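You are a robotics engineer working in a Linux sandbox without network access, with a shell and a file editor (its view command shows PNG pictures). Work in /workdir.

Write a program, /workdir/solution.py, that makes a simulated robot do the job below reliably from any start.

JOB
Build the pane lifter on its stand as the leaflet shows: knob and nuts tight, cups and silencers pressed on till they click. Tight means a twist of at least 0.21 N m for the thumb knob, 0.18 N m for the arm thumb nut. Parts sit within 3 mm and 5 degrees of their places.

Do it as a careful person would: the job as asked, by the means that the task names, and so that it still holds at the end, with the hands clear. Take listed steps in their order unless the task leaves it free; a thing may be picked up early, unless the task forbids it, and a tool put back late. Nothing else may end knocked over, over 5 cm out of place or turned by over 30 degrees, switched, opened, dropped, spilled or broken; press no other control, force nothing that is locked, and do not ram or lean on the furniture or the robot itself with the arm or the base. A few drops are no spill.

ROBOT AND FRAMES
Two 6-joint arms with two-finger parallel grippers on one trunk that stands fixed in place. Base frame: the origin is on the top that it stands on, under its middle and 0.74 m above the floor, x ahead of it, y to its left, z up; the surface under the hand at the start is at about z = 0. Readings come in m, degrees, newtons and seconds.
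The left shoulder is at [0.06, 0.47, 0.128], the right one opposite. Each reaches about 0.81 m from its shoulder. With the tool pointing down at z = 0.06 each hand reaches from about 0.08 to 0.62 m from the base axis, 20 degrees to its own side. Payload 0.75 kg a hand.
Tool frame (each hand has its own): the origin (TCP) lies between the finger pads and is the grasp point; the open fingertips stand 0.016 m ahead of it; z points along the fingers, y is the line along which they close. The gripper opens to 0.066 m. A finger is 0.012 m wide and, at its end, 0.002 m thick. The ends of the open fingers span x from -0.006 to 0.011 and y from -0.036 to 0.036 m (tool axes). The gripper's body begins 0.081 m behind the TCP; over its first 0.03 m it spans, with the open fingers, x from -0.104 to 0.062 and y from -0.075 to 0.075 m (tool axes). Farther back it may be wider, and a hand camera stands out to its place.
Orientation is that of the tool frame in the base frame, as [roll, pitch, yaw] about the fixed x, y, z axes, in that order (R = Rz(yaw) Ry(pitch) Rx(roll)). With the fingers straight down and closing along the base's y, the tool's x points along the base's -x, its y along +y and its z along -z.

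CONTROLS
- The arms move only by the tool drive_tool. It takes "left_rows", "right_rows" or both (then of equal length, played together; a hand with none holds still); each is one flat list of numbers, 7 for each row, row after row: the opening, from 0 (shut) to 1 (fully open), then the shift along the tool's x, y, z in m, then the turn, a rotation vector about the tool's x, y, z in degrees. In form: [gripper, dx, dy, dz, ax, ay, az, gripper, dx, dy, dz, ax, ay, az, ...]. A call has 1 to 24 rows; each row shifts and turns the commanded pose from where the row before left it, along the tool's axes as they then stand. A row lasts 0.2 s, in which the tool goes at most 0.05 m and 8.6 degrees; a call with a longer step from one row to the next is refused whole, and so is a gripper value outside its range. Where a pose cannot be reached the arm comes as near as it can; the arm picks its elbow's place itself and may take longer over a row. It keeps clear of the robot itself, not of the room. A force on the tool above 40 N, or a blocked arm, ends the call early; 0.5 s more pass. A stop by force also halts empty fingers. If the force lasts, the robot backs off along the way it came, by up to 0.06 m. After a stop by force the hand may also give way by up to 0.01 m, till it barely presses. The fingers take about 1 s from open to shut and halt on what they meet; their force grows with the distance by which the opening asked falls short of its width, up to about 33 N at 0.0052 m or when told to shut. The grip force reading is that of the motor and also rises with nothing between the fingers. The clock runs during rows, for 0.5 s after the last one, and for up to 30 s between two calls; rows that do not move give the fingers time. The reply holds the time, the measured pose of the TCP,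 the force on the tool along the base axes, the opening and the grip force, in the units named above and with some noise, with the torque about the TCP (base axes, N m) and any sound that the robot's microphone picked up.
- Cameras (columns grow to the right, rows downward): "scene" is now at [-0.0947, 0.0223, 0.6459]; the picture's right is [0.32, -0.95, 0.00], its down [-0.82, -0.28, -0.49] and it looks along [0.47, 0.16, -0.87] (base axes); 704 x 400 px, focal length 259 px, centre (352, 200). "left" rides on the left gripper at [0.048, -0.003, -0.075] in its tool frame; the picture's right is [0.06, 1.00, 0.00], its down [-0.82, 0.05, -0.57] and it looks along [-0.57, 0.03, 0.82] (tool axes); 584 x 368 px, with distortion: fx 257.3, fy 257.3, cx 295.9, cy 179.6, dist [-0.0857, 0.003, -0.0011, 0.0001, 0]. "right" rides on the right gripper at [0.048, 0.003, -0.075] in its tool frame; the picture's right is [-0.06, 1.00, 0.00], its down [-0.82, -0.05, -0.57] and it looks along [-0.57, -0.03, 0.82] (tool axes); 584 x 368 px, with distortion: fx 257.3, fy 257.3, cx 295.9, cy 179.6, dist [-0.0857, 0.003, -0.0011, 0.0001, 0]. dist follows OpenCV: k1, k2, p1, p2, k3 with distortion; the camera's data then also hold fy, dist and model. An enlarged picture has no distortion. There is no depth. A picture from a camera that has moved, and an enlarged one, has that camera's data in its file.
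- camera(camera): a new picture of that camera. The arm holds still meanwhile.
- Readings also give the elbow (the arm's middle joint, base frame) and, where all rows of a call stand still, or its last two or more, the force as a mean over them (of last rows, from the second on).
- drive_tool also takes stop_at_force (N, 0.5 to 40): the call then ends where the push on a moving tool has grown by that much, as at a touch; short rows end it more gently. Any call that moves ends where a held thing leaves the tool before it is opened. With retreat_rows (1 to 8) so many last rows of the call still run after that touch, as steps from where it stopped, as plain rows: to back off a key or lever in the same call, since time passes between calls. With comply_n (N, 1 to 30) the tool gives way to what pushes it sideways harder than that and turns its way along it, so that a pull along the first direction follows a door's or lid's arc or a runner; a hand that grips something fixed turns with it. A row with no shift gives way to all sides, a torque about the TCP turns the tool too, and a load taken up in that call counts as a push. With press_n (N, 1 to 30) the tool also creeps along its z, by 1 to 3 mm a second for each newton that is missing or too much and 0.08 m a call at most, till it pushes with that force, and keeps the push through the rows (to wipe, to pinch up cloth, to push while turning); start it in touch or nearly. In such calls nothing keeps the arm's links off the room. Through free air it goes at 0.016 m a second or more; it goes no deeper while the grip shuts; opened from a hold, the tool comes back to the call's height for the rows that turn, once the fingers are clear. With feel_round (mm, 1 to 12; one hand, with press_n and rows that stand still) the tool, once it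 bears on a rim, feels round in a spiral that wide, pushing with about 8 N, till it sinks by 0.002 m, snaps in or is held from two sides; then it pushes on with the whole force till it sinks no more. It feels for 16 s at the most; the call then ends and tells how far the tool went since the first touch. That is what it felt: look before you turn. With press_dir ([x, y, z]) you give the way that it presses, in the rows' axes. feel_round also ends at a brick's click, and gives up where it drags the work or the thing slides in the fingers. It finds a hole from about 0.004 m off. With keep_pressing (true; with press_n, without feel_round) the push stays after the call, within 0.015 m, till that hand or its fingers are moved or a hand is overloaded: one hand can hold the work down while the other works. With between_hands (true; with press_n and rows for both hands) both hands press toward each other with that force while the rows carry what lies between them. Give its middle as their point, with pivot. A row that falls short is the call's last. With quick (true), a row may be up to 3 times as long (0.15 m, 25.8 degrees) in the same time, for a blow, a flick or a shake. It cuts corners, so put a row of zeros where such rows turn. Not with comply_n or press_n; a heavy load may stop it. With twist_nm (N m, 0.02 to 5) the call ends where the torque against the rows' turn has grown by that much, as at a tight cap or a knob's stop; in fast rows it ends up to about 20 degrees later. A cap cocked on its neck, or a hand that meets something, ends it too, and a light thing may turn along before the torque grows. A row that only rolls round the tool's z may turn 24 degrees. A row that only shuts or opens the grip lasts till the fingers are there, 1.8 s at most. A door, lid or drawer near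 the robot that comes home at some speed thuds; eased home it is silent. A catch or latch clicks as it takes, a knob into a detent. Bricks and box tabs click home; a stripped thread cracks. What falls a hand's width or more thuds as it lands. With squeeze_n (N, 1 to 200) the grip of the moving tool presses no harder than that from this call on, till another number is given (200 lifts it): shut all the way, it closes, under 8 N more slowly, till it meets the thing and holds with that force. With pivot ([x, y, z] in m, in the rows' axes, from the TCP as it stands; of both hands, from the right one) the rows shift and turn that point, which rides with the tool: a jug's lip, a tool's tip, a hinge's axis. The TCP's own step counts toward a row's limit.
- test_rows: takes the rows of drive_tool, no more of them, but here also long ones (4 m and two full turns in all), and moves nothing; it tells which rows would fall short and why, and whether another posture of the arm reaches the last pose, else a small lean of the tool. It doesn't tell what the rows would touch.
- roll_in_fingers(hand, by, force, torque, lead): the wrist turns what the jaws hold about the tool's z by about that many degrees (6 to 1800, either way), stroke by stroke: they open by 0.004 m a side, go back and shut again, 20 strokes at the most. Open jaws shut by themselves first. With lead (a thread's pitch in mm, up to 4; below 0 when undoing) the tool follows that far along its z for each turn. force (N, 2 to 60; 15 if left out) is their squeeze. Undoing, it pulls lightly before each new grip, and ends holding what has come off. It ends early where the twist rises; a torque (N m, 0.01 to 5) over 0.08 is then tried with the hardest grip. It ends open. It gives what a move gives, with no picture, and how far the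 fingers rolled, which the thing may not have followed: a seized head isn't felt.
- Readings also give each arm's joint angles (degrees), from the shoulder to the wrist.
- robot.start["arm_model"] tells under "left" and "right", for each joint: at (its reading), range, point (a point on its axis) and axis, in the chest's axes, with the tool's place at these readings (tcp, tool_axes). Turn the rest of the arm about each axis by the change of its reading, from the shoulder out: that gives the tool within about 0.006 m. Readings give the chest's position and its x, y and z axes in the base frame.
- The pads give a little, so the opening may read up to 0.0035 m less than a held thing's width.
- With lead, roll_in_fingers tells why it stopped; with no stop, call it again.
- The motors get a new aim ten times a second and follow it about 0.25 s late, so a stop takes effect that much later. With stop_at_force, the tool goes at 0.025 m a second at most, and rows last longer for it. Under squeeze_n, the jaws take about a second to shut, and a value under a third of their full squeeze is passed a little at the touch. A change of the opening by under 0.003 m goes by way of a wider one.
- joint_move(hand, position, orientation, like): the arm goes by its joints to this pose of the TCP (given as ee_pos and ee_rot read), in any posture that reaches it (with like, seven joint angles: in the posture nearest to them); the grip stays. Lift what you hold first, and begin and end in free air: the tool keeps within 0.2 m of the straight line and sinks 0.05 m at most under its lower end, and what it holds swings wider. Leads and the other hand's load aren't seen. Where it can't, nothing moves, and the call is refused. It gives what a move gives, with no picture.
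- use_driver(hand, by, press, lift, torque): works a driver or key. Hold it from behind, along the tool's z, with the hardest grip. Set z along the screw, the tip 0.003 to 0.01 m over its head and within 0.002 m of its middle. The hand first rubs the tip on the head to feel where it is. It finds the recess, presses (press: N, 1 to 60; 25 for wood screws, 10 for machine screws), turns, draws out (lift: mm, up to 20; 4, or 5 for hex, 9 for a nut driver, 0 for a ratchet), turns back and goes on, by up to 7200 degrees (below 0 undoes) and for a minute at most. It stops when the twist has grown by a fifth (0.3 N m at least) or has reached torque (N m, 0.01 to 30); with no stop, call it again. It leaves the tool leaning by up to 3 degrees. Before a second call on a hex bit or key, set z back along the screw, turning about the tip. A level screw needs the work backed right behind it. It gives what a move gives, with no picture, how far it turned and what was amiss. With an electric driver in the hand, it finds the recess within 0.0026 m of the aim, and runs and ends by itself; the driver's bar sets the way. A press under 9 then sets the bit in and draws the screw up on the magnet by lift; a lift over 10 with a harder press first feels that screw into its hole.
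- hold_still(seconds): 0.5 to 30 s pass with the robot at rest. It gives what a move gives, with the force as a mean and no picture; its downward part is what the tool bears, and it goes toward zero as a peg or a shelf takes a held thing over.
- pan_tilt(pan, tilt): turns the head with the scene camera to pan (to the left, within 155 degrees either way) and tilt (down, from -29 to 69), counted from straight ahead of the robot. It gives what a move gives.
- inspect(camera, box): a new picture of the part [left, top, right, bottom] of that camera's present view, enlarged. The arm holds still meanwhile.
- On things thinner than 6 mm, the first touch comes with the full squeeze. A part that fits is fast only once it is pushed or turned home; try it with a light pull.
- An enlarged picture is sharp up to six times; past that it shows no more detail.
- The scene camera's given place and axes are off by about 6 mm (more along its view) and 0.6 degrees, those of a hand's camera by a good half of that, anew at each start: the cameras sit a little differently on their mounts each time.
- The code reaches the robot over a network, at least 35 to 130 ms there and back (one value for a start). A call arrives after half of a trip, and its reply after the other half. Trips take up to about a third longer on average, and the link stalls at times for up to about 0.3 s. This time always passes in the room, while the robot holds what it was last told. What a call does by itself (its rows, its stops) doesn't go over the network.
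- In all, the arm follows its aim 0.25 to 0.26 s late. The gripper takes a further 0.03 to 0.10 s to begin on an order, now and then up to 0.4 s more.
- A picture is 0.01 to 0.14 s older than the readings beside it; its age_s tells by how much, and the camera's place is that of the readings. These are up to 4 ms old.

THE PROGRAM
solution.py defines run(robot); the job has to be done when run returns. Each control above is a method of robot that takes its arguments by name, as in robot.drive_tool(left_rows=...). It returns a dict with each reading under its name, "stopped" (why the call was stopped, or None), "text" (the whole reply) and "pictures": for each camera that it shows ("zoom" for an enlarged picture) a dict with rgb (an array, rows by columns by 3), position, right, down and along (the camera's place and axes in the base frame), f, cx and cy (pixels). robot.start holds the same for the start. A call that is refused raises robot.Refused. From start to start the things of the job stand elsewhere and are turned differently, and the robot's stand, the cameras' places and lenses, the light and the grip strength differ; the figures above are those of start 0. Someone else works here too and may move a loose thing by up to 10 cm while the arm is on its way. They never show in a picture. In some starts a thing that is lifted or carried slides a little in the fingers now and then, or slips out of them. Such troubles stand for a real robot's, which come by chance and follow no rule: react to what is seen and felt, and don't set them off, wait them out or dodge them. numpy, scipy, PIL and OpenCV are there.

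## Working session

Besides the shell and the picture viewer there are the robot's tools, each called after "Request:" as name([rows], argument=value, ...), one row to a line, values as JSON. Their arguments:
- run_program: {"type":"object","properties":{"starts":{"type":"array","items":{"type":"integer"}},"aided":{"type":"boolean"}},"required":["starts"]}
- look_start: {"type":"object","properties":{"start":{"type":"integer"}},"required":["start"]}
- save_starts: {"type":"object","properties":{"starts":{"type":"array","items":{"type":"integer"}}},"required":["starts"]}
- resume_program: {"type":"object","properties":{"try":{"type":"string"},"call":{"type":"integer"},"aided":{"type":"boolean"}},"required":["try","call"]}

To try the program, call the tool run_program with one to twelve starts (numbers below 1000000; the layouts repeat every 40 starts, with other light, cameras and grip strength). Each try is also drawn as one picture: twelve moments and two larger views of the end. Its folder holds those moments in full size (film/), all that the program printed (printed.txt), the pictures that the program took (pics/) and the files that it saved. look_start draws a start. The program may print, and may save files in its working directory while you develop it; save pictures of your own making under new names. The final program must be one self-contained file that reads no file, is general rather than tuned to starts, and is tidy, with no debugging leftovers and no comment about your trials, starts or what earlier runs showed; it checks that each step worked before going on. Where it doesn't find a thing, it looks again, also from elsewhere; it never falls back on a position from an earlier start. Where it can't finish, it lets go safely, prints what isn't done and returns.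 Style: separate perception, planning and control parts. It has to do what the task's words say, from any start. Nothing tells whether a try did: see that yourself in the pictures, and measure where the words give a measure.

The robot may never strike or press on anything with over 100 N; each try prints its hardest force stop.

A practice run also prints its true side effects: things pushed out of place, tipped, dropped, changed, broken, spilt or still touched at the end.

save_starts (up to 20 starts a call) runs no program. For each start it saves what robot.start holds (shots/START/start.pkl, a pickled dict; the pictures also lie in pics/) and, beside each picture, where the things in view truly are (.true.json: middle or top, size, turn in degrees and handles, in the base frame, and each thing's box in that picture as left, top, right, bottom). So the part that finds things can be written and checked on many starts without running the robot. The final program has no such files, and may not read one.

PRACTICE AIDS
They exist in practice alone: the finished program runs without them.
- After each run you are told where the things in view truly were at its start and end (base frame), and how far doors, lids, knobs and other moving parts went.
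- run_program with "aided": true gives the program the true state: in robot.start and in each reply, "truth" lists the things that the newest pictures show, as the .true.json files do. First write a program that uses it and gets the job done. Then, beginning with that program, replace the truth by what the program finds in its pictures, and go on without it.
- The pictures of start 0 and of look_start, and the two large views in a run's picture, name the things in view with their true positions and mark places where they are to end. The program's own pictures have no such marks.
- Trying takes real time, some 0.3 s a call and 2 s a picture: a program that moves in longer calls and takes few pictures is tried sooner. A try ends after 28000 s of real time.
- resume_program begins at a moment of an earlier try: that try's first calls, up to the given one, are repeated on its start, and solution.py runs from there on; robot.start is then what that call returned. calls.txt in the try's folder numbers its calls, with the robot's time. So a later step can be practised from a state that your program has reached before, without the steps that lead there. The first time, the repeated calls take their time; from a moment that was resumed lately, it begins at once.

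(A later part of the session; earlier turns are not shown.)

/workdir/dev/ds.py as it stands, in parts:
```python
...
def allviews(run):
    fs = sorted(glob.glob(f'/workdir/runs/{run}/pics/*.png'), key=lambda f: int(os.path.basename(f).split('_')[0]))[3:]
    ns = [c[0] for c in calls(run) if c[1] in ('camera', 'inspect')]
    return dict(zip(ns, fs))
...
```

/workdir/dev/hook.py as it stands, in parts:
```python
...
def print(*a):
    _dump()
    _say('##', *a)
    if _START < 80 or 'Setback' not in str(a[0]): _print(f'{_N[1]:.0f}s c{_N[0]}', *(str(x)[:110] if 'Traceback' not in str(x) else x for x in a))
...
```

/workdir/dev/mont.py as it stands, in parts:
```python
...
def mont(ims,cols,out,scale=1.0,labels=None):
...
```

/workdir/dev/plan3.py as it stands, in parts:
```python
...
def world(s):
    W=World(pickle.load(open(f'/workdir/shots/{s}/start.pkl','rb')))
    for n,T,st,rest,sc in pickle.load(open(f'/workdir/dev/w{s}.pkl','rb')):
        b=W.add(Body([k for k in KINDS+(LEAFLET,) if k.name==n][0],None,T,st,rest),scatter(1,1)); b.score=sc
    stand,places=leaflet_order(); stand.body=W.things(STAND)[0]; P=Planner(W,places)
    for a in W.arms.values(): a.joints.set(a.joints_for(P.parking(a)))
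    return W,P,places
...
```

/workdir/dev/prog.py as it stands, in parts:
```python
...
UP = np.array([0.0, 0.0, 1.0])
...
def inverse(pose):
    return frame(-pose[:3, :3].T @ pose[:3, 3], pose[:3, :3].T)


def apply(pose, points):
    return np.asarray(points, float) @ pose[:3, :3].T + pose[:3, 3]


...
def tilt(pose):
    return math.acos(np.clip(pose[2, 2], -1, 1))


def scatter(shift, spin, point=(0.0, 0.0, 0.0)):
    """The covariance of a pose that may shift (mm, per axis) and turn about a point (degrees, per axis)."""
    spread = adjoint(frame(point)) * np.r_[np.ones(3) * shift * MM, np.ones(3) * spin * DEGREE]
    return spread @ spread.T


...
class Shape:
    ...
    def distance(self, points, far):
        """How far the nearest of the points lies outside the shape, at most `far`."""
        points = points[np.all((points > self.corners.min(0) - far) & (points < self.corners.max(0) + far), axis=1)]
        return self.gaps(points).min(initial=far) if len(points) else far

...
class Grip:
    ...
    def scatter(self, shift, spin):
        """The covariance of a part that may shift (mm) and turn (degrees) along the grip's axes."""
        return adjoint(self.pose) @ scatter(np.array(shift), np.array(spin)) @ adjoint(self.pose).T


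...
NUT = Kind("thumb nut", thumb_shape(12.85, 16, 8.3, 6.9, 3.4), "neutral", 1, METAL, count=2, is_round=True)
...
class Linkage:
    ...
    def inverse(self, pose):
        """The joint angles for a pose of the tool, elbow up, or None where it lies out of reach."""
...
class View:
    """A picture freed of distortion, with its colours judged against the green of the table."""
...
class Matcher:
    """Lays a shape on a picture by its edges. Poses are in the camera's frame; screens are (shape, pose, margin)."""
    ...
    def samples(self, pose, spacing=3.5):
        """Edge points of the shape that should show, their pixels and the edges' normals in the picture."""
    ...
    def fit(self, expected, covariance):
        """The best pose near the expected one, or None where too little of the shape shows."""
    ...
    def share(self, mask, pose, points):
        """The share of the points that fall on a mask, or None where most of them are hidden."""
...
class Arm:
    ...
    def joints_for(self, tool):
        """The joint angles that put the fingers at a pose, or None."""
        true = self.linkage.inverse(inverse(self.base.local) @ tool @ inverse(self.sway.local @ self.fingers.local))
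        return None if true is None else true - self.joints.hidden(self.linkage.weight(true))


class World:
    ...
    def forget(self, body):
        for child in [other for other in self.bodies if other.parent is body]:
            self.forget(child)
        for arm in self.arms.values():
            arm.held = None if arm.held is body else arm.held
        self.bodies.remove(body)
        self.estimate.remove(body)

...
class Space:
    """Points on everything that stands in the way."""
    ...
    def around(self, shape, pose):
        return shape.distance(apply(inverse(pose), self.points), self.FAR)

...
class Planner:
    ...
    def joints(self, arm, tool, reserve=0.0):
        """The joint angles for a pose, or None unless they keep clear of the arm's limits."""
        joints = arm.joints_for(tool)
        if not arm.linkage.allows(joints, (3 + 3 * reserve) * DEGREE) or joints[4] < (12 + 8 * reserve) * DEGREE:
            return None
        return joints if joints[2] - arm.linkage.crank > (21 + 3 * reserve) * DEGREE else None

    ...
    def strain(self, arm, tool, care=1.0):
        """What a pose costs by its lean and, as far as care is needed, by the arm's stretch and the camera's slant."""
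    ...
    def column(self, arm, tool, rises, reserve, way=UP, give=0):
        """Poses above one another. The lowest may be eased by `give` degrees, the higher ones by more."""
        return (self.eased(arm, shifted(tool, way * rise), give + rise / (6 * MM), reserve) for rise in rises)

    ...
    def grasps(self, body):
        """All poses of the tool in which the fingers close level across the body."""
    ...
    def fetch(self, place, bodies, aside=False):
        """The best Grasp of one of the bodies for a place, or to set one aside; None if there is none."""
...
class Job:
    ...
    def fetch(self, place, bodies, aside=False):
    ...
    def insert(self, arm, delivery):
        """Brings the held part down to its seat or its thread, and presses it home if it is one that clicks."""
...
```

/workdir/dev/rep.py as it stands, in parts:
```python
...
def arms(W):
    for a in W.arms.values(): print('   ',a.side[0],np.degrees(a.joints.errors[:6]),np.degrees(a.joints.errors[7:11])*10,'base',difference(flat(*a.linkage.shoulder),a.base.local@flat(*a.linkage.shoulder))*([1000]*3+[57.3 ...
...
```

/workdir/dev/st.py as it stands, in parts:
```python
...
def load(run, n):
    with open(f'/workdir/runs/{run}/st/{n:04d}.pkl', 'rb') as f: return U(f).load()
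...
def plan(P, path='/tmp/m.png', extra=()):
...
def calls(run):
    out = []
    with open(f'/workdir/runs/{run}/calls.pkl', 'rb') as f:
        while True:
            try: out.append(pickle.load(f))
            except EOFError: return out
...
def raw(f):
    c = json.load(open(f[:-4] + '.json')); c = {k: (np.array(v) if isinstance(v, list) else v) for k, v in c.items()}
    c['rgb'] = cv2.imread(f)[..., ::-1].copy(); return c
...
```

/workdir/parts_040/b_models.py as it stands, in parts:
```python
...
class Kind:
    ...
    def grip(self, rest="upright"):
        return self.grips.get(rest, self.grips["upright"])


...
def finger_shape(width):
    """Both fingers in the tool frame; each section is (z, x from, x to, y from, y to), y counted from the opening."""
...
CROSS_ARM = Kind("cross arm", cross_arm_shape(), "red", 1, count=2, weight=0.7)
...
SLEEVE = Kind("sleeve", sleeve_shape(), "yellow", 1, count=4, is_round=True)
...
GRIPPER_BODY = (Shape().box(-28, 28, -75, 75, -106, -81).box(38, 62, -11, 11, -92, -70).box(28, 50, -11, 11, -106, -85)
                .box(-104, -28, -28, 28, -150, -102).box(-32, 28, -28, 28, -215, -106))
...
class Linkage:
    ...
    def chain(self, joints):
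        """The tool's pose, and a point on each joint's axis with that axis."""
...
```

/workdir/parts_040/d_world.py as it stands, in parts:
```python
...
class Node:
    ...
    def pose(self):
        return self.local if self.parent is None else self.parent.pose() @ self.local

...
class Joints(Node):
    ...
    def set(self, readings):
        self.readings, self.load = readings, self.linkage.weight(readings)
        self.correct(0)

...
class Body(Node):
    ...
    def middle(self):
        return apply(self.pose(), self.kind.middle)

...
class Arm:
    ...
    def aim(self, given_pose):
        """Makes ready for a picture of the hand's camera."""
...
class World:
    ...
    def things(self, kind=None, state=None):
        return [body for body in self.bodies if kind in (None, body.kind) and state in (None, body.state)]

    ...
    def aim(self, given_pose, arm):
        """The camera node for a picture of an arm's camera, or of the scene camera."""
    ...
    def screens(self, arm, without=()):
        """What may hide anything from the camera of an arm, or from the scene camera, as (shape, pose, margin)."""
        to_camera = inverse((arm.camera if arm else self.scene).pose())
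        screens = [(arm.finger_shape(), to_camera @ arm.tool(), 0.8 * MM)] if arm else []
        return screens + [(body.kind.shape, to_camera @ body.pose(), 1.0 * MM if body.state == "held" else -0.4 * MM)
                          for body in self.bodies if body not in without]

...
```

View /tmp/m.png

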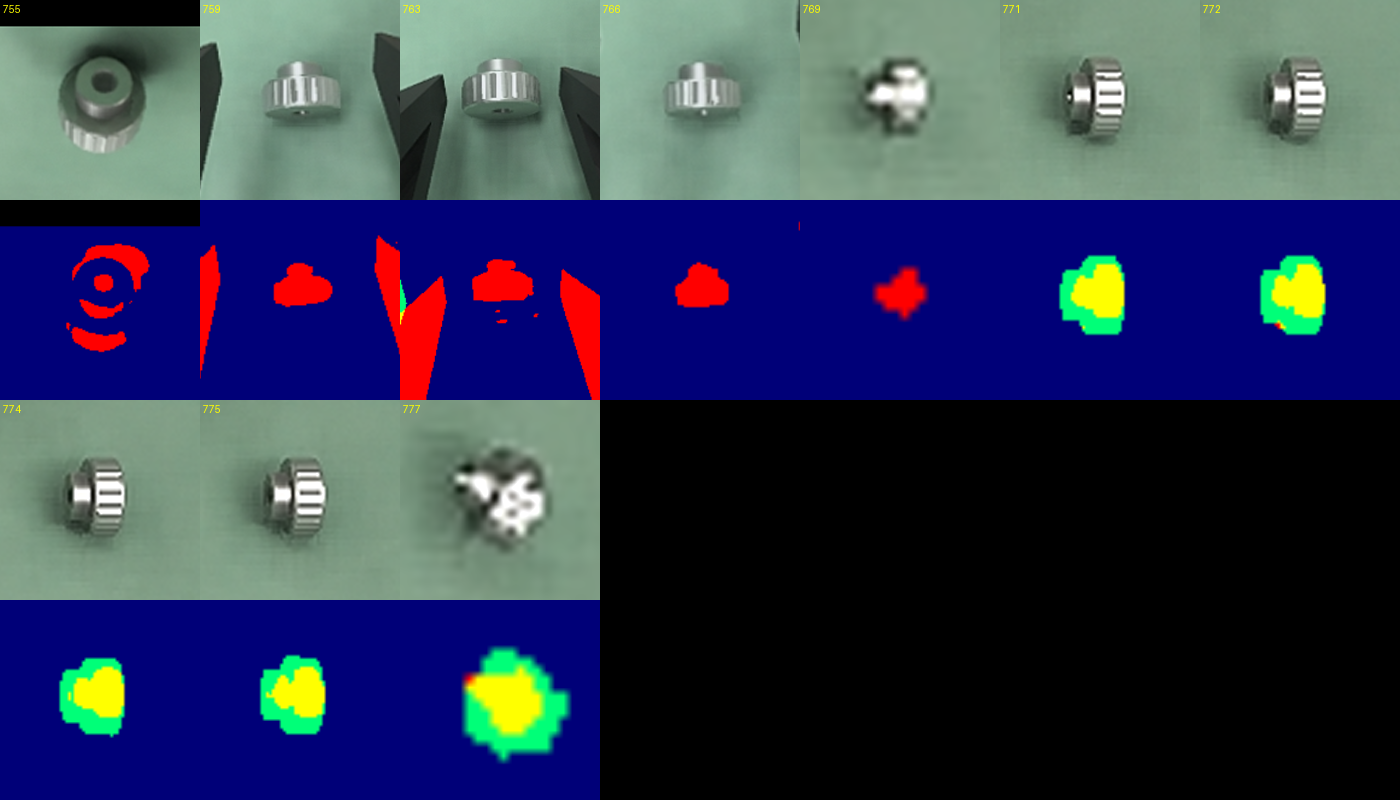

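```bash
cd /workdir/dev; sed -n 185,214p ../parts/d_world.py; cat > t2.py <<'E'
from ds import *
run='040_start124'; P = load(run, 1649); W = P.world; V = allviews(run)
nut = [b for b in W.things(NUT,'loose')][0]; print(nut.middle()*1000, nut.rest, nut.pose()[:3,2].round(2))
arm = W.arms['right']
ims=[]
for n in (1528,1533,1549,1565,1579,1593):
    v = View(raw(V[n])); arm.joints.set(arm.linkage.inverse(v.given_pose @ inverse(arm.mount))); arm.width=0.05
    cam = W.aim(v.given_pose, arm); M = Matcher(v, NUT.shape, W.screens(arm,[nut]))
    e = inverse(cam.pose()) @ nut.pose()
    out=[]
    for sp in ((2,3),(4,7),(4,15)):
        m = M.fit(e, scatter(*sp, NUT.middle)); p = cam.pose() @ m.pose
        out.append('q%.2f sh%.2f tilt%.0f yaw%.0f z%.1f' % (m.quality, M.share(v.colours['neutral'], m.pose, NUT.core), np.degrees(tilt(p)), np.degrees(math.atan2(p[1,2],p[0,2])), apply(p,NUT.middle)[2]*1000))
    print(n, out)
    pts, px, nn = M.samples(m.pose); c = px.mean(0).astype(int); im = cv2.resize(v.rgb[c[1]-45:c[1]+45, c[0]-45:c[0]+45], None, fx=3.5, fy=3.5, interpolation=cv2.INTER_CUBIC)
    for u in (px - c + 45.5) * 3.5: cv2.circle(im, tuple(u.astype(int)), 1, (255,0,0), -1)
    ims.append(im)
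from mont import mont
mont(ims[:4], 4, '/tmp/m.png', 1, ['']*4)
E
OMP_NUM_THREADS=1 python3 t2.py
```

```text
    def joints_for(self, tool):
        """The joint angles that put the fingers at a pose, or None."""
        true = self.linkage.inverse(inverse(self.base.local) @ tool @ inverse(self.sway.local @ self.fingers.local))
        return None if true is None else true - self.joints.hidden(self.linkage.weight(true))


class World:
    """The arms, the cameras and the things, as all pictures so far show them."""

    GOOD, VERY_GOOD = 0.5, 0.65      # the least share of a thing's edges that a picture has to show; more at first
    ON_TABLE = ((60, 60, 0.1), (0.1, 0.1, 15))

    def __init__(self, start):
        self.estimate = Estimate()
        self.arms = {side: Arm(side, start, self.estimate) for side in ("left", "right")}
        self.head = self.estimate.add(Node(None, np.eye(4)), scatter(0.5, 0.05))
        self.scene = self.estimate.add(Node(self.head, np.eye(4)), scatter(np.array([6, 6, 10]), 0.7))
        self.bodies, self.history = [], []
        self.origin = self.add(Body(POLE, None, np.eye(4), "robot"), np.zeros((6, 6)))
        for arm in self.arms.values():
            self.add(Body(ARM_BASE, None, flat(*arm.linkage.shoulder[:2]), "robot"), np.zeros((6, 6)))
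        self.anchor()

    def anchor(self):
        """Takes in that, however a hand is turned, its fingers lie within some millimetres of where they are read."""
        information = np.diag([1, 1, 1, 0, 0, 0]) / (7 * MM) ** 2
        for arm in self.arms.values():
            readings, side = arm.readings, np.sign(arm.linkage.shoulder[1])
            for x, y in ((0.2, 0.2), (0.45, 0.35), (0.3, 0.0)):
                pose = frame((x, y * side, 0.05), downward(0))
[ 285.5 -327.8   13.4] lying [ 0.8 -0.2  0.5]
1528 ['q0.62 sh0.07 tilt56 yaw-15 z13.8', 'q0.71 sh0.13 tilt53 yaw-15 z14.4', 'q0.71 sh0.15 tilt54 yaw-18 z14.5']
1533 ['q0.58 sh0.15 tilt56 yaw-15 z13.6', 'q0.56 sh0.17 tilt55 yaw-17 z14.4', 'q0.59 sh0.13 tilt55 yaw-17 z14.0']
1549 ['q0.60 sh0.07 tilt57 yaw-15 z13.2', 'q0.65 sh0.13 tilt55 yaw-18 z12.9', 'q0.63 sh0.13 tilt54 yaw-18 z12.6']
1565 ['q0.60 sh0.04 tilt57 yaw-14 z14.1', 'q0.64 sh0.15 tilt53 yaw-20 z10.2', 'q0.70 sh0.07 tilt54 yaw-14 z13.6']
1579 ['q0.68 sh0.07 tilt56 yaw-16 z14.9', 'q0.72 sh0.07 tilt55 yaw-17 z15.8', 'q0.72 sh0.07 tilt55 yaw-18 z15.6']
1593 ['q0.72 sh0.07 tilt56 yaw-16 z14.7', 'q0.66 sh0.07 tilt55 yaw-17 z15.0', 'q0.66 sh0.07 tilt55 yaw-18 z14.8']
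```

View /tmp/m.png

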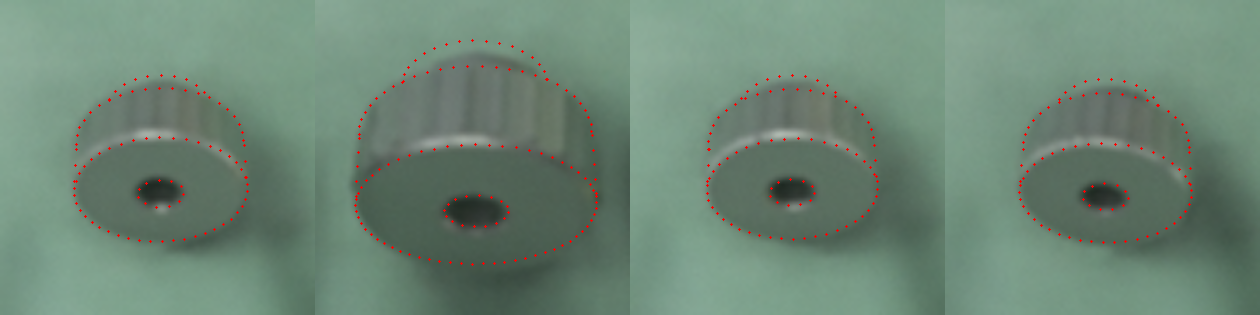

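```bash
cd /workdir/dev; ./ev 040_start123 0 | tr ';' '\n' | tail -130 | head -36 | paste -sd';'; echo; ./ev 040_start123 0 | tr ';' '\n' | tail -12 | paste -sd';';  echo; ./ev 040_start130 0 | tr ';' '\n' | tail -n +30 | head -50 | paste -sd';'
```

```text
c255 MOUNT knob left [408 81 84];c321 DONE knob aside 0 h 0 ang 1.0;c321 PICK cross arm upright left [541 259 5] lean 0;c332 MOUNT left cross arm left [407 179 62];c333 INJECT cross arm row 2;c334 ## the left arm was stopped: the held thing left the tool;c335 forget cross arm held [541 259 124];c341 add cross arm upright [536 268];c347 PICK cross arm upright left [536 268 5] lean 0;c357 MOUNT left cross arm left [407 179 62];c389 DONE left cross arm aside 0 h -0 ang 0.1;c389 PICK cross arm upright left [369 294 5] lean 30;c400 MOUNT right cross arm left [409 -15 62];c435 DONE right cross arm aside 0 h -0 ang 0.3;c435 PICK nut upright right [ 139 -199 11] lean 0;c447 PUT upright [120 -40] lean 0;c448 INJECT nut row 5;c449 ## the right arm was stopped: the held thing left the tool;c450 forget nut held [122 -38 68];c453 add nut inverted [172 -86];c453 PICK nut upright left [531 59 11] lean 15;c464 PUT upright [140 200] lean 15;c482 PICK nut upright left [139 200 11] lean 0;c493 MOUNT left nut left [408 180 73];c563 DONE left nut aside 0 h 1 ang 0.2;c563 PICK nut inverted right [172 -87 4] lean 45;c567 forget nut loose [172 -87 4];c567 ## the nut is not as it was seen;c578 add nut upright [ 190 -143 ];c579 PICK nut upright right [ 190 -142 11] lean 0;c581 forget nut loose [ 190 -143 11];c581 add nut inverted [ 193 -143];c581 ## the nut is not as it was seen;c584 PICK nut inverted right [ 193 -144 4] lean 45;c595 PUT edge [ 128 -200 ] lean 45;c596 INJECT nut row 7

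c1279 ## there is no way to take a sleeve;c1284 ## there is no way to take a sleeve;c1289 ## there is no way to take a sleeve;c1294 ## there is no way to take a sleeve;c1299 ## there is no way to take a sleeve;c1304 ## there is no way to take a sleeve;c1309 ## there is no way to take a sleeve;c1314 ## there is no way to take a sleeve;c1319 ## there is no way to take a sleeve;c1324 ## there is no way to take a sleeve;c1327 ## Stopping: the near right sleeve would not go on;c1328 ## Not done: near right sleeve, far left cup, near left cup, far right cup, near rig

c105 MOUNT main beam left [360 27 50];c106 INJECT main beam row 3;c107 ## the left arm was stopped: the held thing left the tool;c108 forget main beam held [265 117 92];c115 add main beam upright [214 161];c116 forget cup loose [255 52 21];c117 add cup lying [280 -7];c121 PICK main beam upright left [214 161 5] lean 0;c134 MOUNT main beam left [360 27 50];c170 DONE main beam aside 0 h 1 ang 0.9;c170 PICK cup lying right [281 -7 16] lean 30;c185 PUT upright [ 140 -200] lean 40;c200 PICK ejector upright left [515 413 10] lean 0;c212 MOUNT ejector left [360 28 62];c245 DONE ejector aside 0 h -0 ang 0.7;c245 PICK knob upright right [ 551 -435 13] lean 0;c259 PUT upright [220 -20] lean 0;c260 INJECT knob row 5;c261 ## the right arm was stopped: the held thing left the tool;c262 forget knob held [ 415 -432 74];c271 add knob edge [ 323 -455];c274 PICK knob edge right [ 323 -456 15] lean 15;c285 PUT lying [228 -25] lean 23;c302 forget knob loose [220 -19 16 ];c303 ## the knob is not as it was seen;c312 add knob upright [237 -29];c316 PICK knob upright left [237 -29 13 ] lean 0;c327 MOUNT knob left [360 28 84];c386 DONE knob aside 0 h -0 ang 1.0;c386 PICK cross arm upright left [444 252 5] lean 0;c397 MOUNT left cross arm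 left [359 125 61];c398 INJECT cross arm row 4;c399 ## the left arm was stopped: the held thing left the tool;c400 forget cross arm held [359 124 133];c413 PICK cross arm upright left [488 60 5] lean 15;c415 add cross arm lying [378 130];c424 MOUNT left cross arm left [359 126 61];c500 DONE left cross arm aside 0 h 0 ang 0.9;c500 ## there is no way to take a cross arm;c503 ## there is no way to take a cross arm;c505 ## there is no way to take a cross arm;c507 ## there is no way to take a cross arm;c509 ## there is no way to take a cross arm;c511 ## there is no way to take a cross arm;c513 ## there is no way to take a cross arm;c515 ## there is no way to take a cross arm;c517 ## there is no way to take a cross arm;c519 ## there is no way to take a cross arm;c521 ## there is no way to take a cross arm;c523 ## there is no way to take a cross arm
```

```bash
cd /workdir/dev; ls ../runs/040_start123/st | tail -32 | head -3; cat > t3.py <<'E'
from st import *
import collections
def why(P, body):
    sp = Space(P.world, body); cnt = collections.Counter(); best=[]
    for tool in P.grasps(body):
        for arm in P.world.arms.values():
            if P.strain(arm, tool) == math.inf: cnt['strain']+=1; continue
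            tools = list(P.column(arm, tool, (0, 0.012, 0.028, P.HOVER, 0.07), 0.3, UP, 0.7))
            if any(t is None for t in tools): cnt['reach']+=1; continue
            rows=[]
            for t in tools:
                j = arm.joints_for(t); shoulder, _, elbow, wrist = arm.linkage.chain(j)[1][:4]
                rows.append(dict(f=sp.around(finger_shape(body.grip.opening), t), b=sp.around(GRIPPER_BODY, t), z=apply(t, GRIPPER_BODY.corners)[:, 2].min(),
                   rob=GRIPPER_BODY.distance(apply(inverse(t), sp.robot), sp.FAR + sp.SHY) - sp.SHY, wr=np.hypot(*(wrist - shoulder)[:2]) - 0.135))
            m = {k: round(min(r[k] for r in rows)*1000) for k in rows[0]}
            best.append((min(m.values()), arm.side, round(np.degrees(math.acos(-tool[2,2]))), m))
    print(cnt); [print(b) for b in sorted(best, key=lambda b:-b[0])[:4]]
P = load('040_start123', 1324); b = P.world.things(SLEEVE,'loose')[0]; print(b.middle()*1000, b.pose()[:3,2].round(2), b.rest); why(P,b)
print(P.fetch(P.places[12],[b]), P.fetch(P.places[12],[b],True))
P = load('040_start130', 503); b = P.world.things(CROSS_ARM,'loose')[0]; print(b.middle()*1000, b.pose()[:3,:3].round(2), b.rest); why(P,b)
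plan(P)
m = P.world.things(CROSS_ARM,'mounted')[0]; P.world.forget(m); P.places[3].body=None; why(P,b)
E
OMP_NUM_THREADS=1 python3 t3.py; sed -n 117,148p ../parts/b_models.py; grep -n "POLE\|ARM_BASE" ../parts/b_models.py
```

```text
1177.pkl
1184.pkl
1189.pkl
[104.5 -36.9   8.7] [-0.2 -1.  -0. ] lying
Counter({'reach': 8, 'strain': 2})
(-5, 'left', 30, {'f': 23, 'b': 21, 'z': 50, 'rob': -5, 'wr': 271})
(-5, 'left', 30, {'f': 23, 'b': 21, 'z': 54, 'rob': -5, 'wr': 266})
(-5, 'right', 30, {'f': 23, 'b': 21, 'z': 54, 'rob': -5, 'wr': 406})
(-7, 'right', 30, {'f': 26, 'b': 19, 'z': 51, 'rob': -7, 'wr': 195})
None None
[383.6 129.1  11.9] [[-1.  -0.   0.3]
 [ 0.3 -0.   1. ]
 [ 0.   1.   0. ]] lying
Counter({'strain': 14, 'reach': 2})
(-8, 'left', 0, {'f': -8, 'b': -4, 'z': 100, 'rob': 30, 'wr': 328})
(-8, 'left', 15, {'f': -7, 'b': -8, 'z': 82, 'rob': 30, 'wr': 377})
(-8, 'left', 15, {'f': -8, 'b': -1, 'z': 100, 'rob': 30, 'wr': 281})
(-8, 'left', 30, {'f': -4, 'b': -8, 'z': 60, 'rob': 30, 'wr': 423})
Counter({'strain': 14, 'reach': 2})
(0, 'left', 30, {'f': 0, 'b': 14, 'z': 60, 'rob': 30, 'wr': 423})
(-1, 'left', 30, {'f': -1, 'b': 14, 'z': 63, 'rob': 30, 'wr': 432})
(-4, 'left', 15, {'f': -4, 'b': 13, 'z': 100, 'rob': 30, 'wr': 386})
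(-7, 'left', 15, {'f': -7, 'b': 13, 'z': 82, 'rob': 30, 'wr': 377})
    shape = Shape().cone(0, 0, 19.5, 29.5, 10.4, 19.8, rims=(0, 0))
    shape.cone(0, 0, 29.5, 31, 19.8, rims=(0, 1), sides=0)
    shape.cone(0, 0, 14.6, 19.5, 14.2, 10.4, rims=(1, 0)).cone(0, 0, 12, 14.6, 10.4, 14.2, rims=(0, 0))
    return shape.cone(0, 0, 0, 12, 9.9, rims=(1, 0)).ring(0, 0, 0, 4.2)


def leaflet_shape():
    """A sheet that leans back from its foot on the y axis, cut in strips so that each has a height of its own."""
    shape = Shape().outline([(0, -210, 0), (0, 210, 0), (135, 210, 265), (135, -210, 265)])
    for low in np.arange(8) / 8:
        shape.hull([(135 * s + x, y, 265 * s) for s in (low, low + 1 / 8) for y in (-210, 210) for x in (0, 6)])
    return shape.hull([(135, y, z) for y in (-200, 200) for z in (0, 255)] + [(195, y, 0) for y in (-200, 200)])


@lru_cache(maxsize=32)
def finger_shape(width):
    """Both fingers in the tool frame; each section is (z, x from, x to, y from, y to), y counted from the opening."""
    sections = [(15, -0.4, 9.3, 0, 2), (-25, -15.5, 17.4, 4.2, 19.3), (-47, -25, 28, 6.5, 27), (-81, -27, 28, 8, 28)]
    shape, half = Shape(), width / MM / 2
    for side in (-1, 1):
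        for pair in zip(sections, sections[1:]):
            shape.hull([(x, side * (half + y), z) for z, *span in pair for x in span[:2] for y in span[2:]])
        shape.line((9.3, side * half, 15), (-0.4, side * half, 15))
        shape.line((-0.4, side * half, 15), (-22.7, side * (half + 6.3), -45))
        shape.line((9.3, side * (half + 2), 15), (17.4, side * (half + 19.3), -25))
    return shape


STUD, PORT, POST = 97.5, 41.1, 60.0      # mm from the middle: the beam's studs, the ejector's ports, an arm's posts
BLACK, METAL, WHITE = (-9.0, -0.75), (-0.9, 0.5), (-0.3, 9.0)
FINGERTIP = 15 * MM                      # the fingertips stand so far ahead of the TCP
FINGER_GAP = 12 * MM                     # by so much the fingers open wider than a part
175:POLE = Kind("pole", Shape().cone(0, 0, 0, 16, 54).cone(0, 0, 16, 60, 42).hull(
177:ARM_BASE = Kind("arm base", Shape().cone(0, 0, 0, 20, 108).cone(0, 0, 20, 82, 72).cone(0, 0, 82, 165, 58)
```

```bash
cd /workdir/runs; for d in 0[2-4]*_start*; do k=${d#*start}; if [ $k -lt 80 ] || [ $k -ge 200 ]; then if [ -f $d/log.txt ]; then n=$(grep -c "left the tool\|slipped out" $d/log.txt); [ $n -gt 0 ] && echo "$d: $(grep -B12 "left the tool\|slipped out" $d/log.txt | grep -E "PICK|PUT|MOUNT|left the tool|slipped" | cut -d' ' -f2-6 | sed 's/## Setback: the/DROP/' | paste -sd';' | cut -c1-200)"; fi; fi; done; ls -d 0[2-4]*_start* | awk -F'start' '$2<80||$2>=200' | wc -l; cd ../dev;  ./lg 040_start55 228 250; ./lg 040_start49 556 575
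```

```text
037_start17: c161 PICK ejector upright left;c171 MOUNT ejector left [310.9;c172 STOP stopped in row;c172 DROP left;c683 PICK cross arm upright;c693 MOUNT left cross arm;c695 STOP stopped in row;c695 DROP left
037_start19: c281 PICK cross arm upright;c295 PUT upright [120. ;c296 STOP stopped in row;c296 DROP left
037_start49: c36 PICK cross arm upright;c47 PUT upright [140. 200.];c48 STOP stopped in row;c48 DROP left
038_start19: c260 MOUNT left cross arm;c261 STOP stopped in row;c261 DROP left
038_start49: c47 PUT upright  [140.;c48 STOP stopped in row;c48 DROP left
039_start49: c277 PICK cross arm upright;c287 MOUNT right cross arm;c288 STOP stopped in row;c288 DROP left
040_start49: c564 STOP stopped in row;c564 DROP left
040_start55: c226 PICK cross arm upright;c236 MOUNT left cross arm;c237 STOP stopped in row;c237 DROP left
62
c228  look l F1.00 arm0.92 
c232  look l F1.00 arm0.93 
c233  reach 0.5/0.6
c236 MOUNT left cross arm left [410.  177.3  61.8]
c237 STOP stopped in row 1 (left hand): the held thing left the tool; the commanded pose is now the measured one
c237 ## Setback: the left arm was stopped: stopped in row 1 (left hand): the held thing left the tool; the commanded pose is now t
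c238  forget cross arm held [455.9 355.6  52.7]
c241  look l  
c244  add cross arm upright [459.2 351.1]
c564 STOP stopped in row 1 (left hand): the held thing left the tool; the commanded pose is now the measured one
c564 ## Setback: the left arm was stopped: stopped in row 1 (left hand): the held thing left the tool; the commanded pose is now t
c568  look l bea^0.63 arm^0.80 sta0.97 nut^0.79 sil0.91 cup0.82 sle0.92 
c568 MEND right thumb nut aside 0.8 h 0.1 ang 0.8
c570  look l F1.00 arm^0.84 bea^0.84 hol0.64 cup0.82 nut^0.86 sil0.88 
c572  look l F0.99 arm^0.79 bea^0.69 nut^0.80 cup0.83 sil0.94 sta1.00 
```

```bash
cd /workdir/dev; ./lg 040_start49 520 600 170| grep -v " look " | head -20; python3 - <<'E'
import sys; sys.path.insert(0,'.')
from st import *
for c in calls('040_start49'):
    if 557<=c[0]<=566: print(c[0], c[1], str({k:(np.round(v,2).tolist()[:14] if isinstance(v,list) else v) for k,v in c[2].items()})[:150], c[3].get('stopped'), [c[3].get(s+'_gripper_width') for s in ('left','right')], c[3].get('heard'))
E
cat hook.py | head -120
```

```text
c520  regrip w24.5 [ 0.5  0.6 15.4]
c525  regrip w24.5 [ 0.7  0.6 15. ]
c526 STOP stopped in row 14 (left hand): the torque grew by the amount asked; the commanded pose is now the measured one
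c542  tighten False 124:0.08 127:0.10 129:0.12 132:0.14 135:0.19 138:0.20 141:0.17 144:0.21 147:0.20 149:0.27 152:0.26 156:0.25 159:0.25 163:0.05 165:0.14
c549  reach 1.8/1.6 1.1/1.1 1.1/1.0 1.1/0.9
c551  regrip w25.1 [ 0.1  0.5 14.6]
c552 STOP stopped in row 3 (left hand): the torque grew by the amount asked; the commanded pose is now the measured one
c564 STOP stopped in row 1 (left hand): the held thing left the tool; the commanded pose is now the measured one
c564 ## Setback: the left arm was stopped: stopped in row 1 (left hand): the held thing left the tool; the commanded pose is now the measured one
c568 MEND right thumb nut aside 0.8 h 0.1 ang 0.8
c576  reach 0.8/0.7
c578  regrip w23.8 [ 0.4 -0.2 13.8]
c580 STOP stopped in row 2 (left hand): the torque grew by the amount asked; the commanded pose is now the measured one
c587  tighten True 8:0.09 11:0.19 13:0.24 16:0.24 19:0.32 22:0.30
c591 DONE right thumb nut aside 0.8 h -0.3 ang 0.4
c591 PICK silencer upright right [ 314.  -183.6   19.9] lean 0  cpu 108
c599  reach 0.4/-0.2
557 drive_tool {'left_rows': [0.0, 0.0, 0.0, 0.0, 0.0, 0.0, 3.0]} None [0.0196, 0.0379] None
558 drive_tool {'left_rows': [0.0, 0.0, 0.0, 0.0, 0.0, 0.0, 3.0]} None [0.0194, 0.0379] None
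559 drive_tool {'left_rows': [0.0, 0.0, 0.0, 0.0, 0.0, 0.0, 3.0]} None [0.0154, 0.0379] None
560 drive_tool {'left_rows': [0.0, 0.0, 0.0, 0.0, 0.0, 0.0, 3.0]} None [0.0147, 0.0379] None
561 drive_tool {'left_rows': [0.0, 0.0, 0.0, 0.0, 0.0, 0.0, 3.0]} None [0.0138, 0.0379] None
562 drive_tool {'left_rows': [0.0, 0.0, 0.0, 0.0, 0.0, 0.0, 3.0]} None [0.0131, 0.0379] None
563 drive_tool {'left_rows': [0.0, 0.0, 0.0, 0.0, 0.0, 0.0, 3.0]} None [0.0002, 0.0379] None
564 drive_tool {'left_rows': [0.0, 0.0, 0.0, 0.0, 0.0, 0.0, 3.0]} stopped in row 1 (left hand): the held thing left the tool; the commanded pose is now the measured one [0.0002, 0.0379] None
565 joint_move {'hand': 'left', 'position': [0.35, 0.03, 0.12], 'orientation': [-179.82, -5.99, -129.71], 'like': [54.55, 36.29, 0.0, 56.91, 5.76, 85.11, 104.44]} None [0.0002, 0.0379] None
566 drive_tool {'left_rows': [0.18, 0.0, 0.0, 0.0, 0.0, 0.0, 0.0]} None [0.012, 0.0379] None
import os, sys, time, pickle, traceback
np.set_printoptions(precision=1, suppress=True, linewidth=250)
_LOG = None; _N = [0, 0]; _JOB = [None]
def _say(*a):
    _LOG.write(f"{_N[1]:.0f}s c{_N[0]} " + " ".join(str(x) for x in a) + "\n"); _LOG.flush()
_DROP = [None]; _TRUE = {}; _START = int(os.getcwd().split('start')[-1]); _RNG = np.random.default_rng(_START)
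def _inject(s, k):
    a = _DROP[0]; _DROP[0] = None; key = a.side + '_rows'; rows = np.reshape(k[key], (-1, 7)); n = int(_RNG.integers(0, min(10, len(rows) - 3)))
    rows = rows[:n + 3].copy(); w = unit(_RNG.normal(size=3) * (1, 1, 0.2)) * 8.3
    rows[n:, 4:] = w; rows[n + 1:, 0] = min(1, (a.width + 0.02) / 0.066)
    back = np.zeros((3, 7)); back[:, 4:] = -w; back[:, 0] = rows[-1, 0]
    _say('INJECT', a.held.kind.name, 'row', n)
    s.robot.drive_tool(**{key: np.r_[rows, back].ravel().tolist()})
    r = dict(s.robot.drive_tool(**{key: [0.] * 7})); _N[0] += 1; r['stopped'] = 'the held thing left the tool'; s.last = r
    return r
class _Dumper(pickle.Pickler):
    def persistent_id(s, o):
        if isinstance(o, Kind): return ('kind', o.name)
        if isinstance(o, type) and globals().get(o.__name__) is o: return ('class', o.__name__)
def _dump():
    J = _JOB[0]; os.makedirs('st', exist_ok=True)
    with open(f'st/{_N[0]:04d}.pkl', 'wb') as f: _Dumper(f).dump(J.planner)
class _Proxy:
    def __init__(s, robot): s.robot = robot; s.start = robot.start; s.Refused = robot.Refused
    def __getattr__(s, name):
        def call(**k):
            _N[0] += 1
            if _DROP[0] is not None and name == 'drive_tool' and _DROP[0].held and len(k.get(_DROP[0].side + '_rows', ())) > 35: return _inject(s, k)
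            r = getattr(s.robot, name)(**k)
            _N[1] = r.get('time', _N[1]); s.last = r
            pickle.dump((_N[0], name, k, {a: b for a, b in r.items() if a != 'pictures'}), _CALLS); _CALLS.flush()
            if r.get('heard'): _say('HEARD', r['heard'])
            if r.get('stopped'): _say('STOP', r['stopped'])
            return r
        return call
def _overlay(W, v, arm, found):
    im = v.rgb.copy(); cam = arm.camera if arm else W.scene; C = inverse(cam.pose())
    for b in W.in_sight(v, arm, cam)[:8]:
        u = Matcher(v, b.kind.shape, W.screens(arm, [b])).samples(C @ b.pose(), 5)[1]
        for x in u: im[int(x[1] + .5), int(x[0] + .5)] = (255, 0, 255) if b in found else (0, 255, 255)
    return im
def _wrap(cls, name, before=None, after=None):
    f = getattr(cls, name)
    def g(self, *a, **k):
        if before: before(self, *a, **k)
        r = f(self, *a, **k)
        if after: after(self, r, *a, **k)
        return r
    setattr(cls, name, g)
def _short(b): return b.kind.name.split()[-1][:3] + {'loose': '', 'held': '*', 'mounted': '^'}.get(b.state, '') if isinstance(b, Body) else 'F'
def _held(arm):
    b = arm.held
    return f"held {apply(b.local, b.grip.point) * 1000} {np.degrees(wrap(math.atan2(b.local[0, 2], b.local[2, 2]) - math.pi)):.1f} rx{np.degrees(b.local[1, 2]):.1f} w{arm.width * 1000:.1f}" if b else ''
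def _obs(W, found, v, arm=None):
    _say(' look', arm.side[0] if arm else 's', ' '.join(f"{_short(b)}{m.quality:.2f}" for b, m in list(found.items())[:7]), _held(arm) if arm else '')
    cv2.imwrite(f'ov/{_N[0]:04d}.jpg', _overlay(W, v, arm, found)[..., ::-1], [cv2.IMWRITE_JPEG_QUALITY, 92])
def _mis(place, body):
    a, h, t = place.misfit(body); return f"aside {a * 1000:.1f} h {h * 1000:.1f} ang {np.degrees(t):.1f}"
_wrap(World, 'observe', after=_obs)
_wrap(World, 'add', after=lambda W, r, b, c: _LOG and b.state != 'robot' and _say(' add', b.kind.name, b.rest, b.middle()[:2] * 1000))
_wrap(World, 'forget', before=lambda W, b: _say(' forget', b.kind.name, b.state, b.middle() * 1000))
_wrap(Job, 'pick', before=lambda J, g: _say('PICK', g.body.kind.name, g.body.rest, g.arm.side, g.body.middle() * 1000, 'lean %.0f' % np.degrees(math.acos(np.clip(-(g.body.pose() @ g.local)[2, 2], -1, 1))), '' if g.way is UP else g.way, 'cpu %.0f' % time.process_time()))
_wrap(Job, 'put_down', before=lambda J, a, d: _say('PUT', d.rest, 'spill' * d.spills, d.pose[:2, 3] * 1000, 'lean %.0f' % np.degrees(math.acos(np.clip(-(d.pose @ inverse(a.held.local))[2, 2], -1, 1)))))
_wrap(Job, 'mount', before=lambda J, a, d: _say('MOUNT', d.place.name, a.side, d.pose[:3, 3] * 1000))
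def _vec(a, p): return (a.tool()[:3, :3].T @ ((a.held.pose() - p.seat())[:3, 3] * (1, 1, 0)))[:2] * 1000
def _at(a, d): return '%s v %s' % (_mis(d.place, a.held), _vec(a, d.place)) if d.place else ''
_wrap(Job, 'lower', after=lambda J, r, a, d, s, e, g: _say(' lower %.1f -> %.1f:' % (s * 1000, e * 1000), ' '.join(_STEPS[-9:]), _at(a, d), 'F', _JOB[1].last[a.side + '_ft_force']), before=lambda *a: _STEPS.clear())
_wrap(Job, 'enter', after=lambda J, r, a, d, *x: _say(' entered', d.place.kind.name, _at(a, d), 'st %.3f' % a.linkage.stretch(a.linkage.forward(a.readings))))
def _rub(H, r, radius):
    a = H.arm
    _say(' rub %.1f' % (radius * 1000), 'd', difference(_RUB[0], a.tool())[:3] * 1000, 'F', _JOB[1].last[a.side + '_ft_force'])
_RUB = [None]
_wrap(Hand, 'rub', before=lambda H, r: _RUB.__setitem__(0, H.arm.tool()), after=_rub)
_wrap(Job, 'press', after=lambda J, r, a, d: _say(' pressed', _mis(d.place, a.held)))
_wrap(Job, 'tighten', after=lambda J, r, h, p: _say(' tighten', r, ' '.join(_TW)), before=lambda *a: _TW.clear())
_wrap(Job, 'regrip', after=lambda J, r, a, p: _say(' regrip w%.1f' % (a.width * 1000), apply(inverse(a.tool()), apply(p.seat(), p.kind.grip().point)) * 1000))
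_wrap(Job, 'confirm', after=lambda J, r, a, p: _say('DONE', p.name, _mis(p, p.body)))
_wrap(Job, 'mend', before=lambda J, p: _say('MEND', p.name, _mis(p, p.body)))
_STEPS = []; _TW = []
_wrap(Hand, 'step', after=lambda H, r, *a, **k: _STEPS.append('%.1f/%.1f' % (np.hypot(*r[:2]) * 1000, -r[2] * 1000)))
_wrap(Hand, 'reach', before=lambda *a, **k: _STEPS.clear(), after=lambda H, r, *a, **k: _say(' reach', ' '.join(_STEPS)))
_wrap(Hand, 'roll', after=lambda H, r, *a, **k: _TW.append('%.0f:%.2f' % (np.degrees(H.arm.readings[5]), H.twist())))
_wrap(Job, '__init__', after=lambda J, r, robot: _JOB.__setitem__(0, J))
_RF = ['']
_wrap(World, 'refind', before=lambda W, v, a: _RF.__setitem__(0, _held(a)), after=lambda W, r, v, a: _held(a) != _RF[0] and _say(' refind', _RF[0], '->', _held(a)))
_print = print
def print(*a):
    _dump()
    _say('##', *a)
    if _START < 80 or 'Setback' not in str(a[0]): _print(f'{_N[1]:.0f}s c{_N[0]}', *(str(x)[:110] if 'Traceback' not in str(x) else x for x in a))
_run = run
def run(robot):
    global _LOG, _CALLS
    _CALLS = open('calls.pkl', 'wb'); pickle.dump((0, 'start', {}, {a: b for a, b in robot.start.items() if a != 'pictures'}), _CALLS)
    os.makedirs('ov', exist_ok=True); _LOG = open('log.txt', 'w'); _JOB.append(_Proxy(robot))
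    try: _run(_JOB[1])
    except Exception: print(traceback.format_exc()[-900:])
    import resource; _print('cpu %.0f mem %.0f' % (time.process_time(), resource.getrusage(0).ru_maxrss / 1000))

def _tidy(J):
    W = J.world
    for i in range(12):
        arm = J.holder()
        if arm: J.attempt(J.bring, arm, J.deliveries >= 2); continue
        lost = [k for k in KINDS if len(W.things(k)) < min(k.count, _HAVE[k])]
        if lost:
            _dump(); _say('SEARCH', [k.name for k in lost])
            if not J.scout.search(lambda: all(len(W.things(k)) >= min(k.count, _HAVE[k]) for k in KINDS)):
                for k in KINDS: _HAVE[k] = len(W.things(k))
                return 'LOST'
        odd = [b for b in W.things(state='loose') if b.rest != 'upright' and b not in _GIVEN]
        if not odd: return 'ok %d' % i
        if i == 11: _GIVEN.extend(odd)
        J.attempt(J.fetch, J.first_place(odd[0].kind), odd[:1])
    return 'STUCK'
_HAVE = {}; _GIVEN = []
def _drop_test(J):
    J.scout.search(lambda: J.world.things(STAND)); J.stand.body = J.world.things(STAND)[0]
    J.scout.calibrate(J.stand.body); J.scout.search(J.world.is_complete); W = J.world
    for k in KINDS: _HAVE[k] = len(W.things(k))
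```

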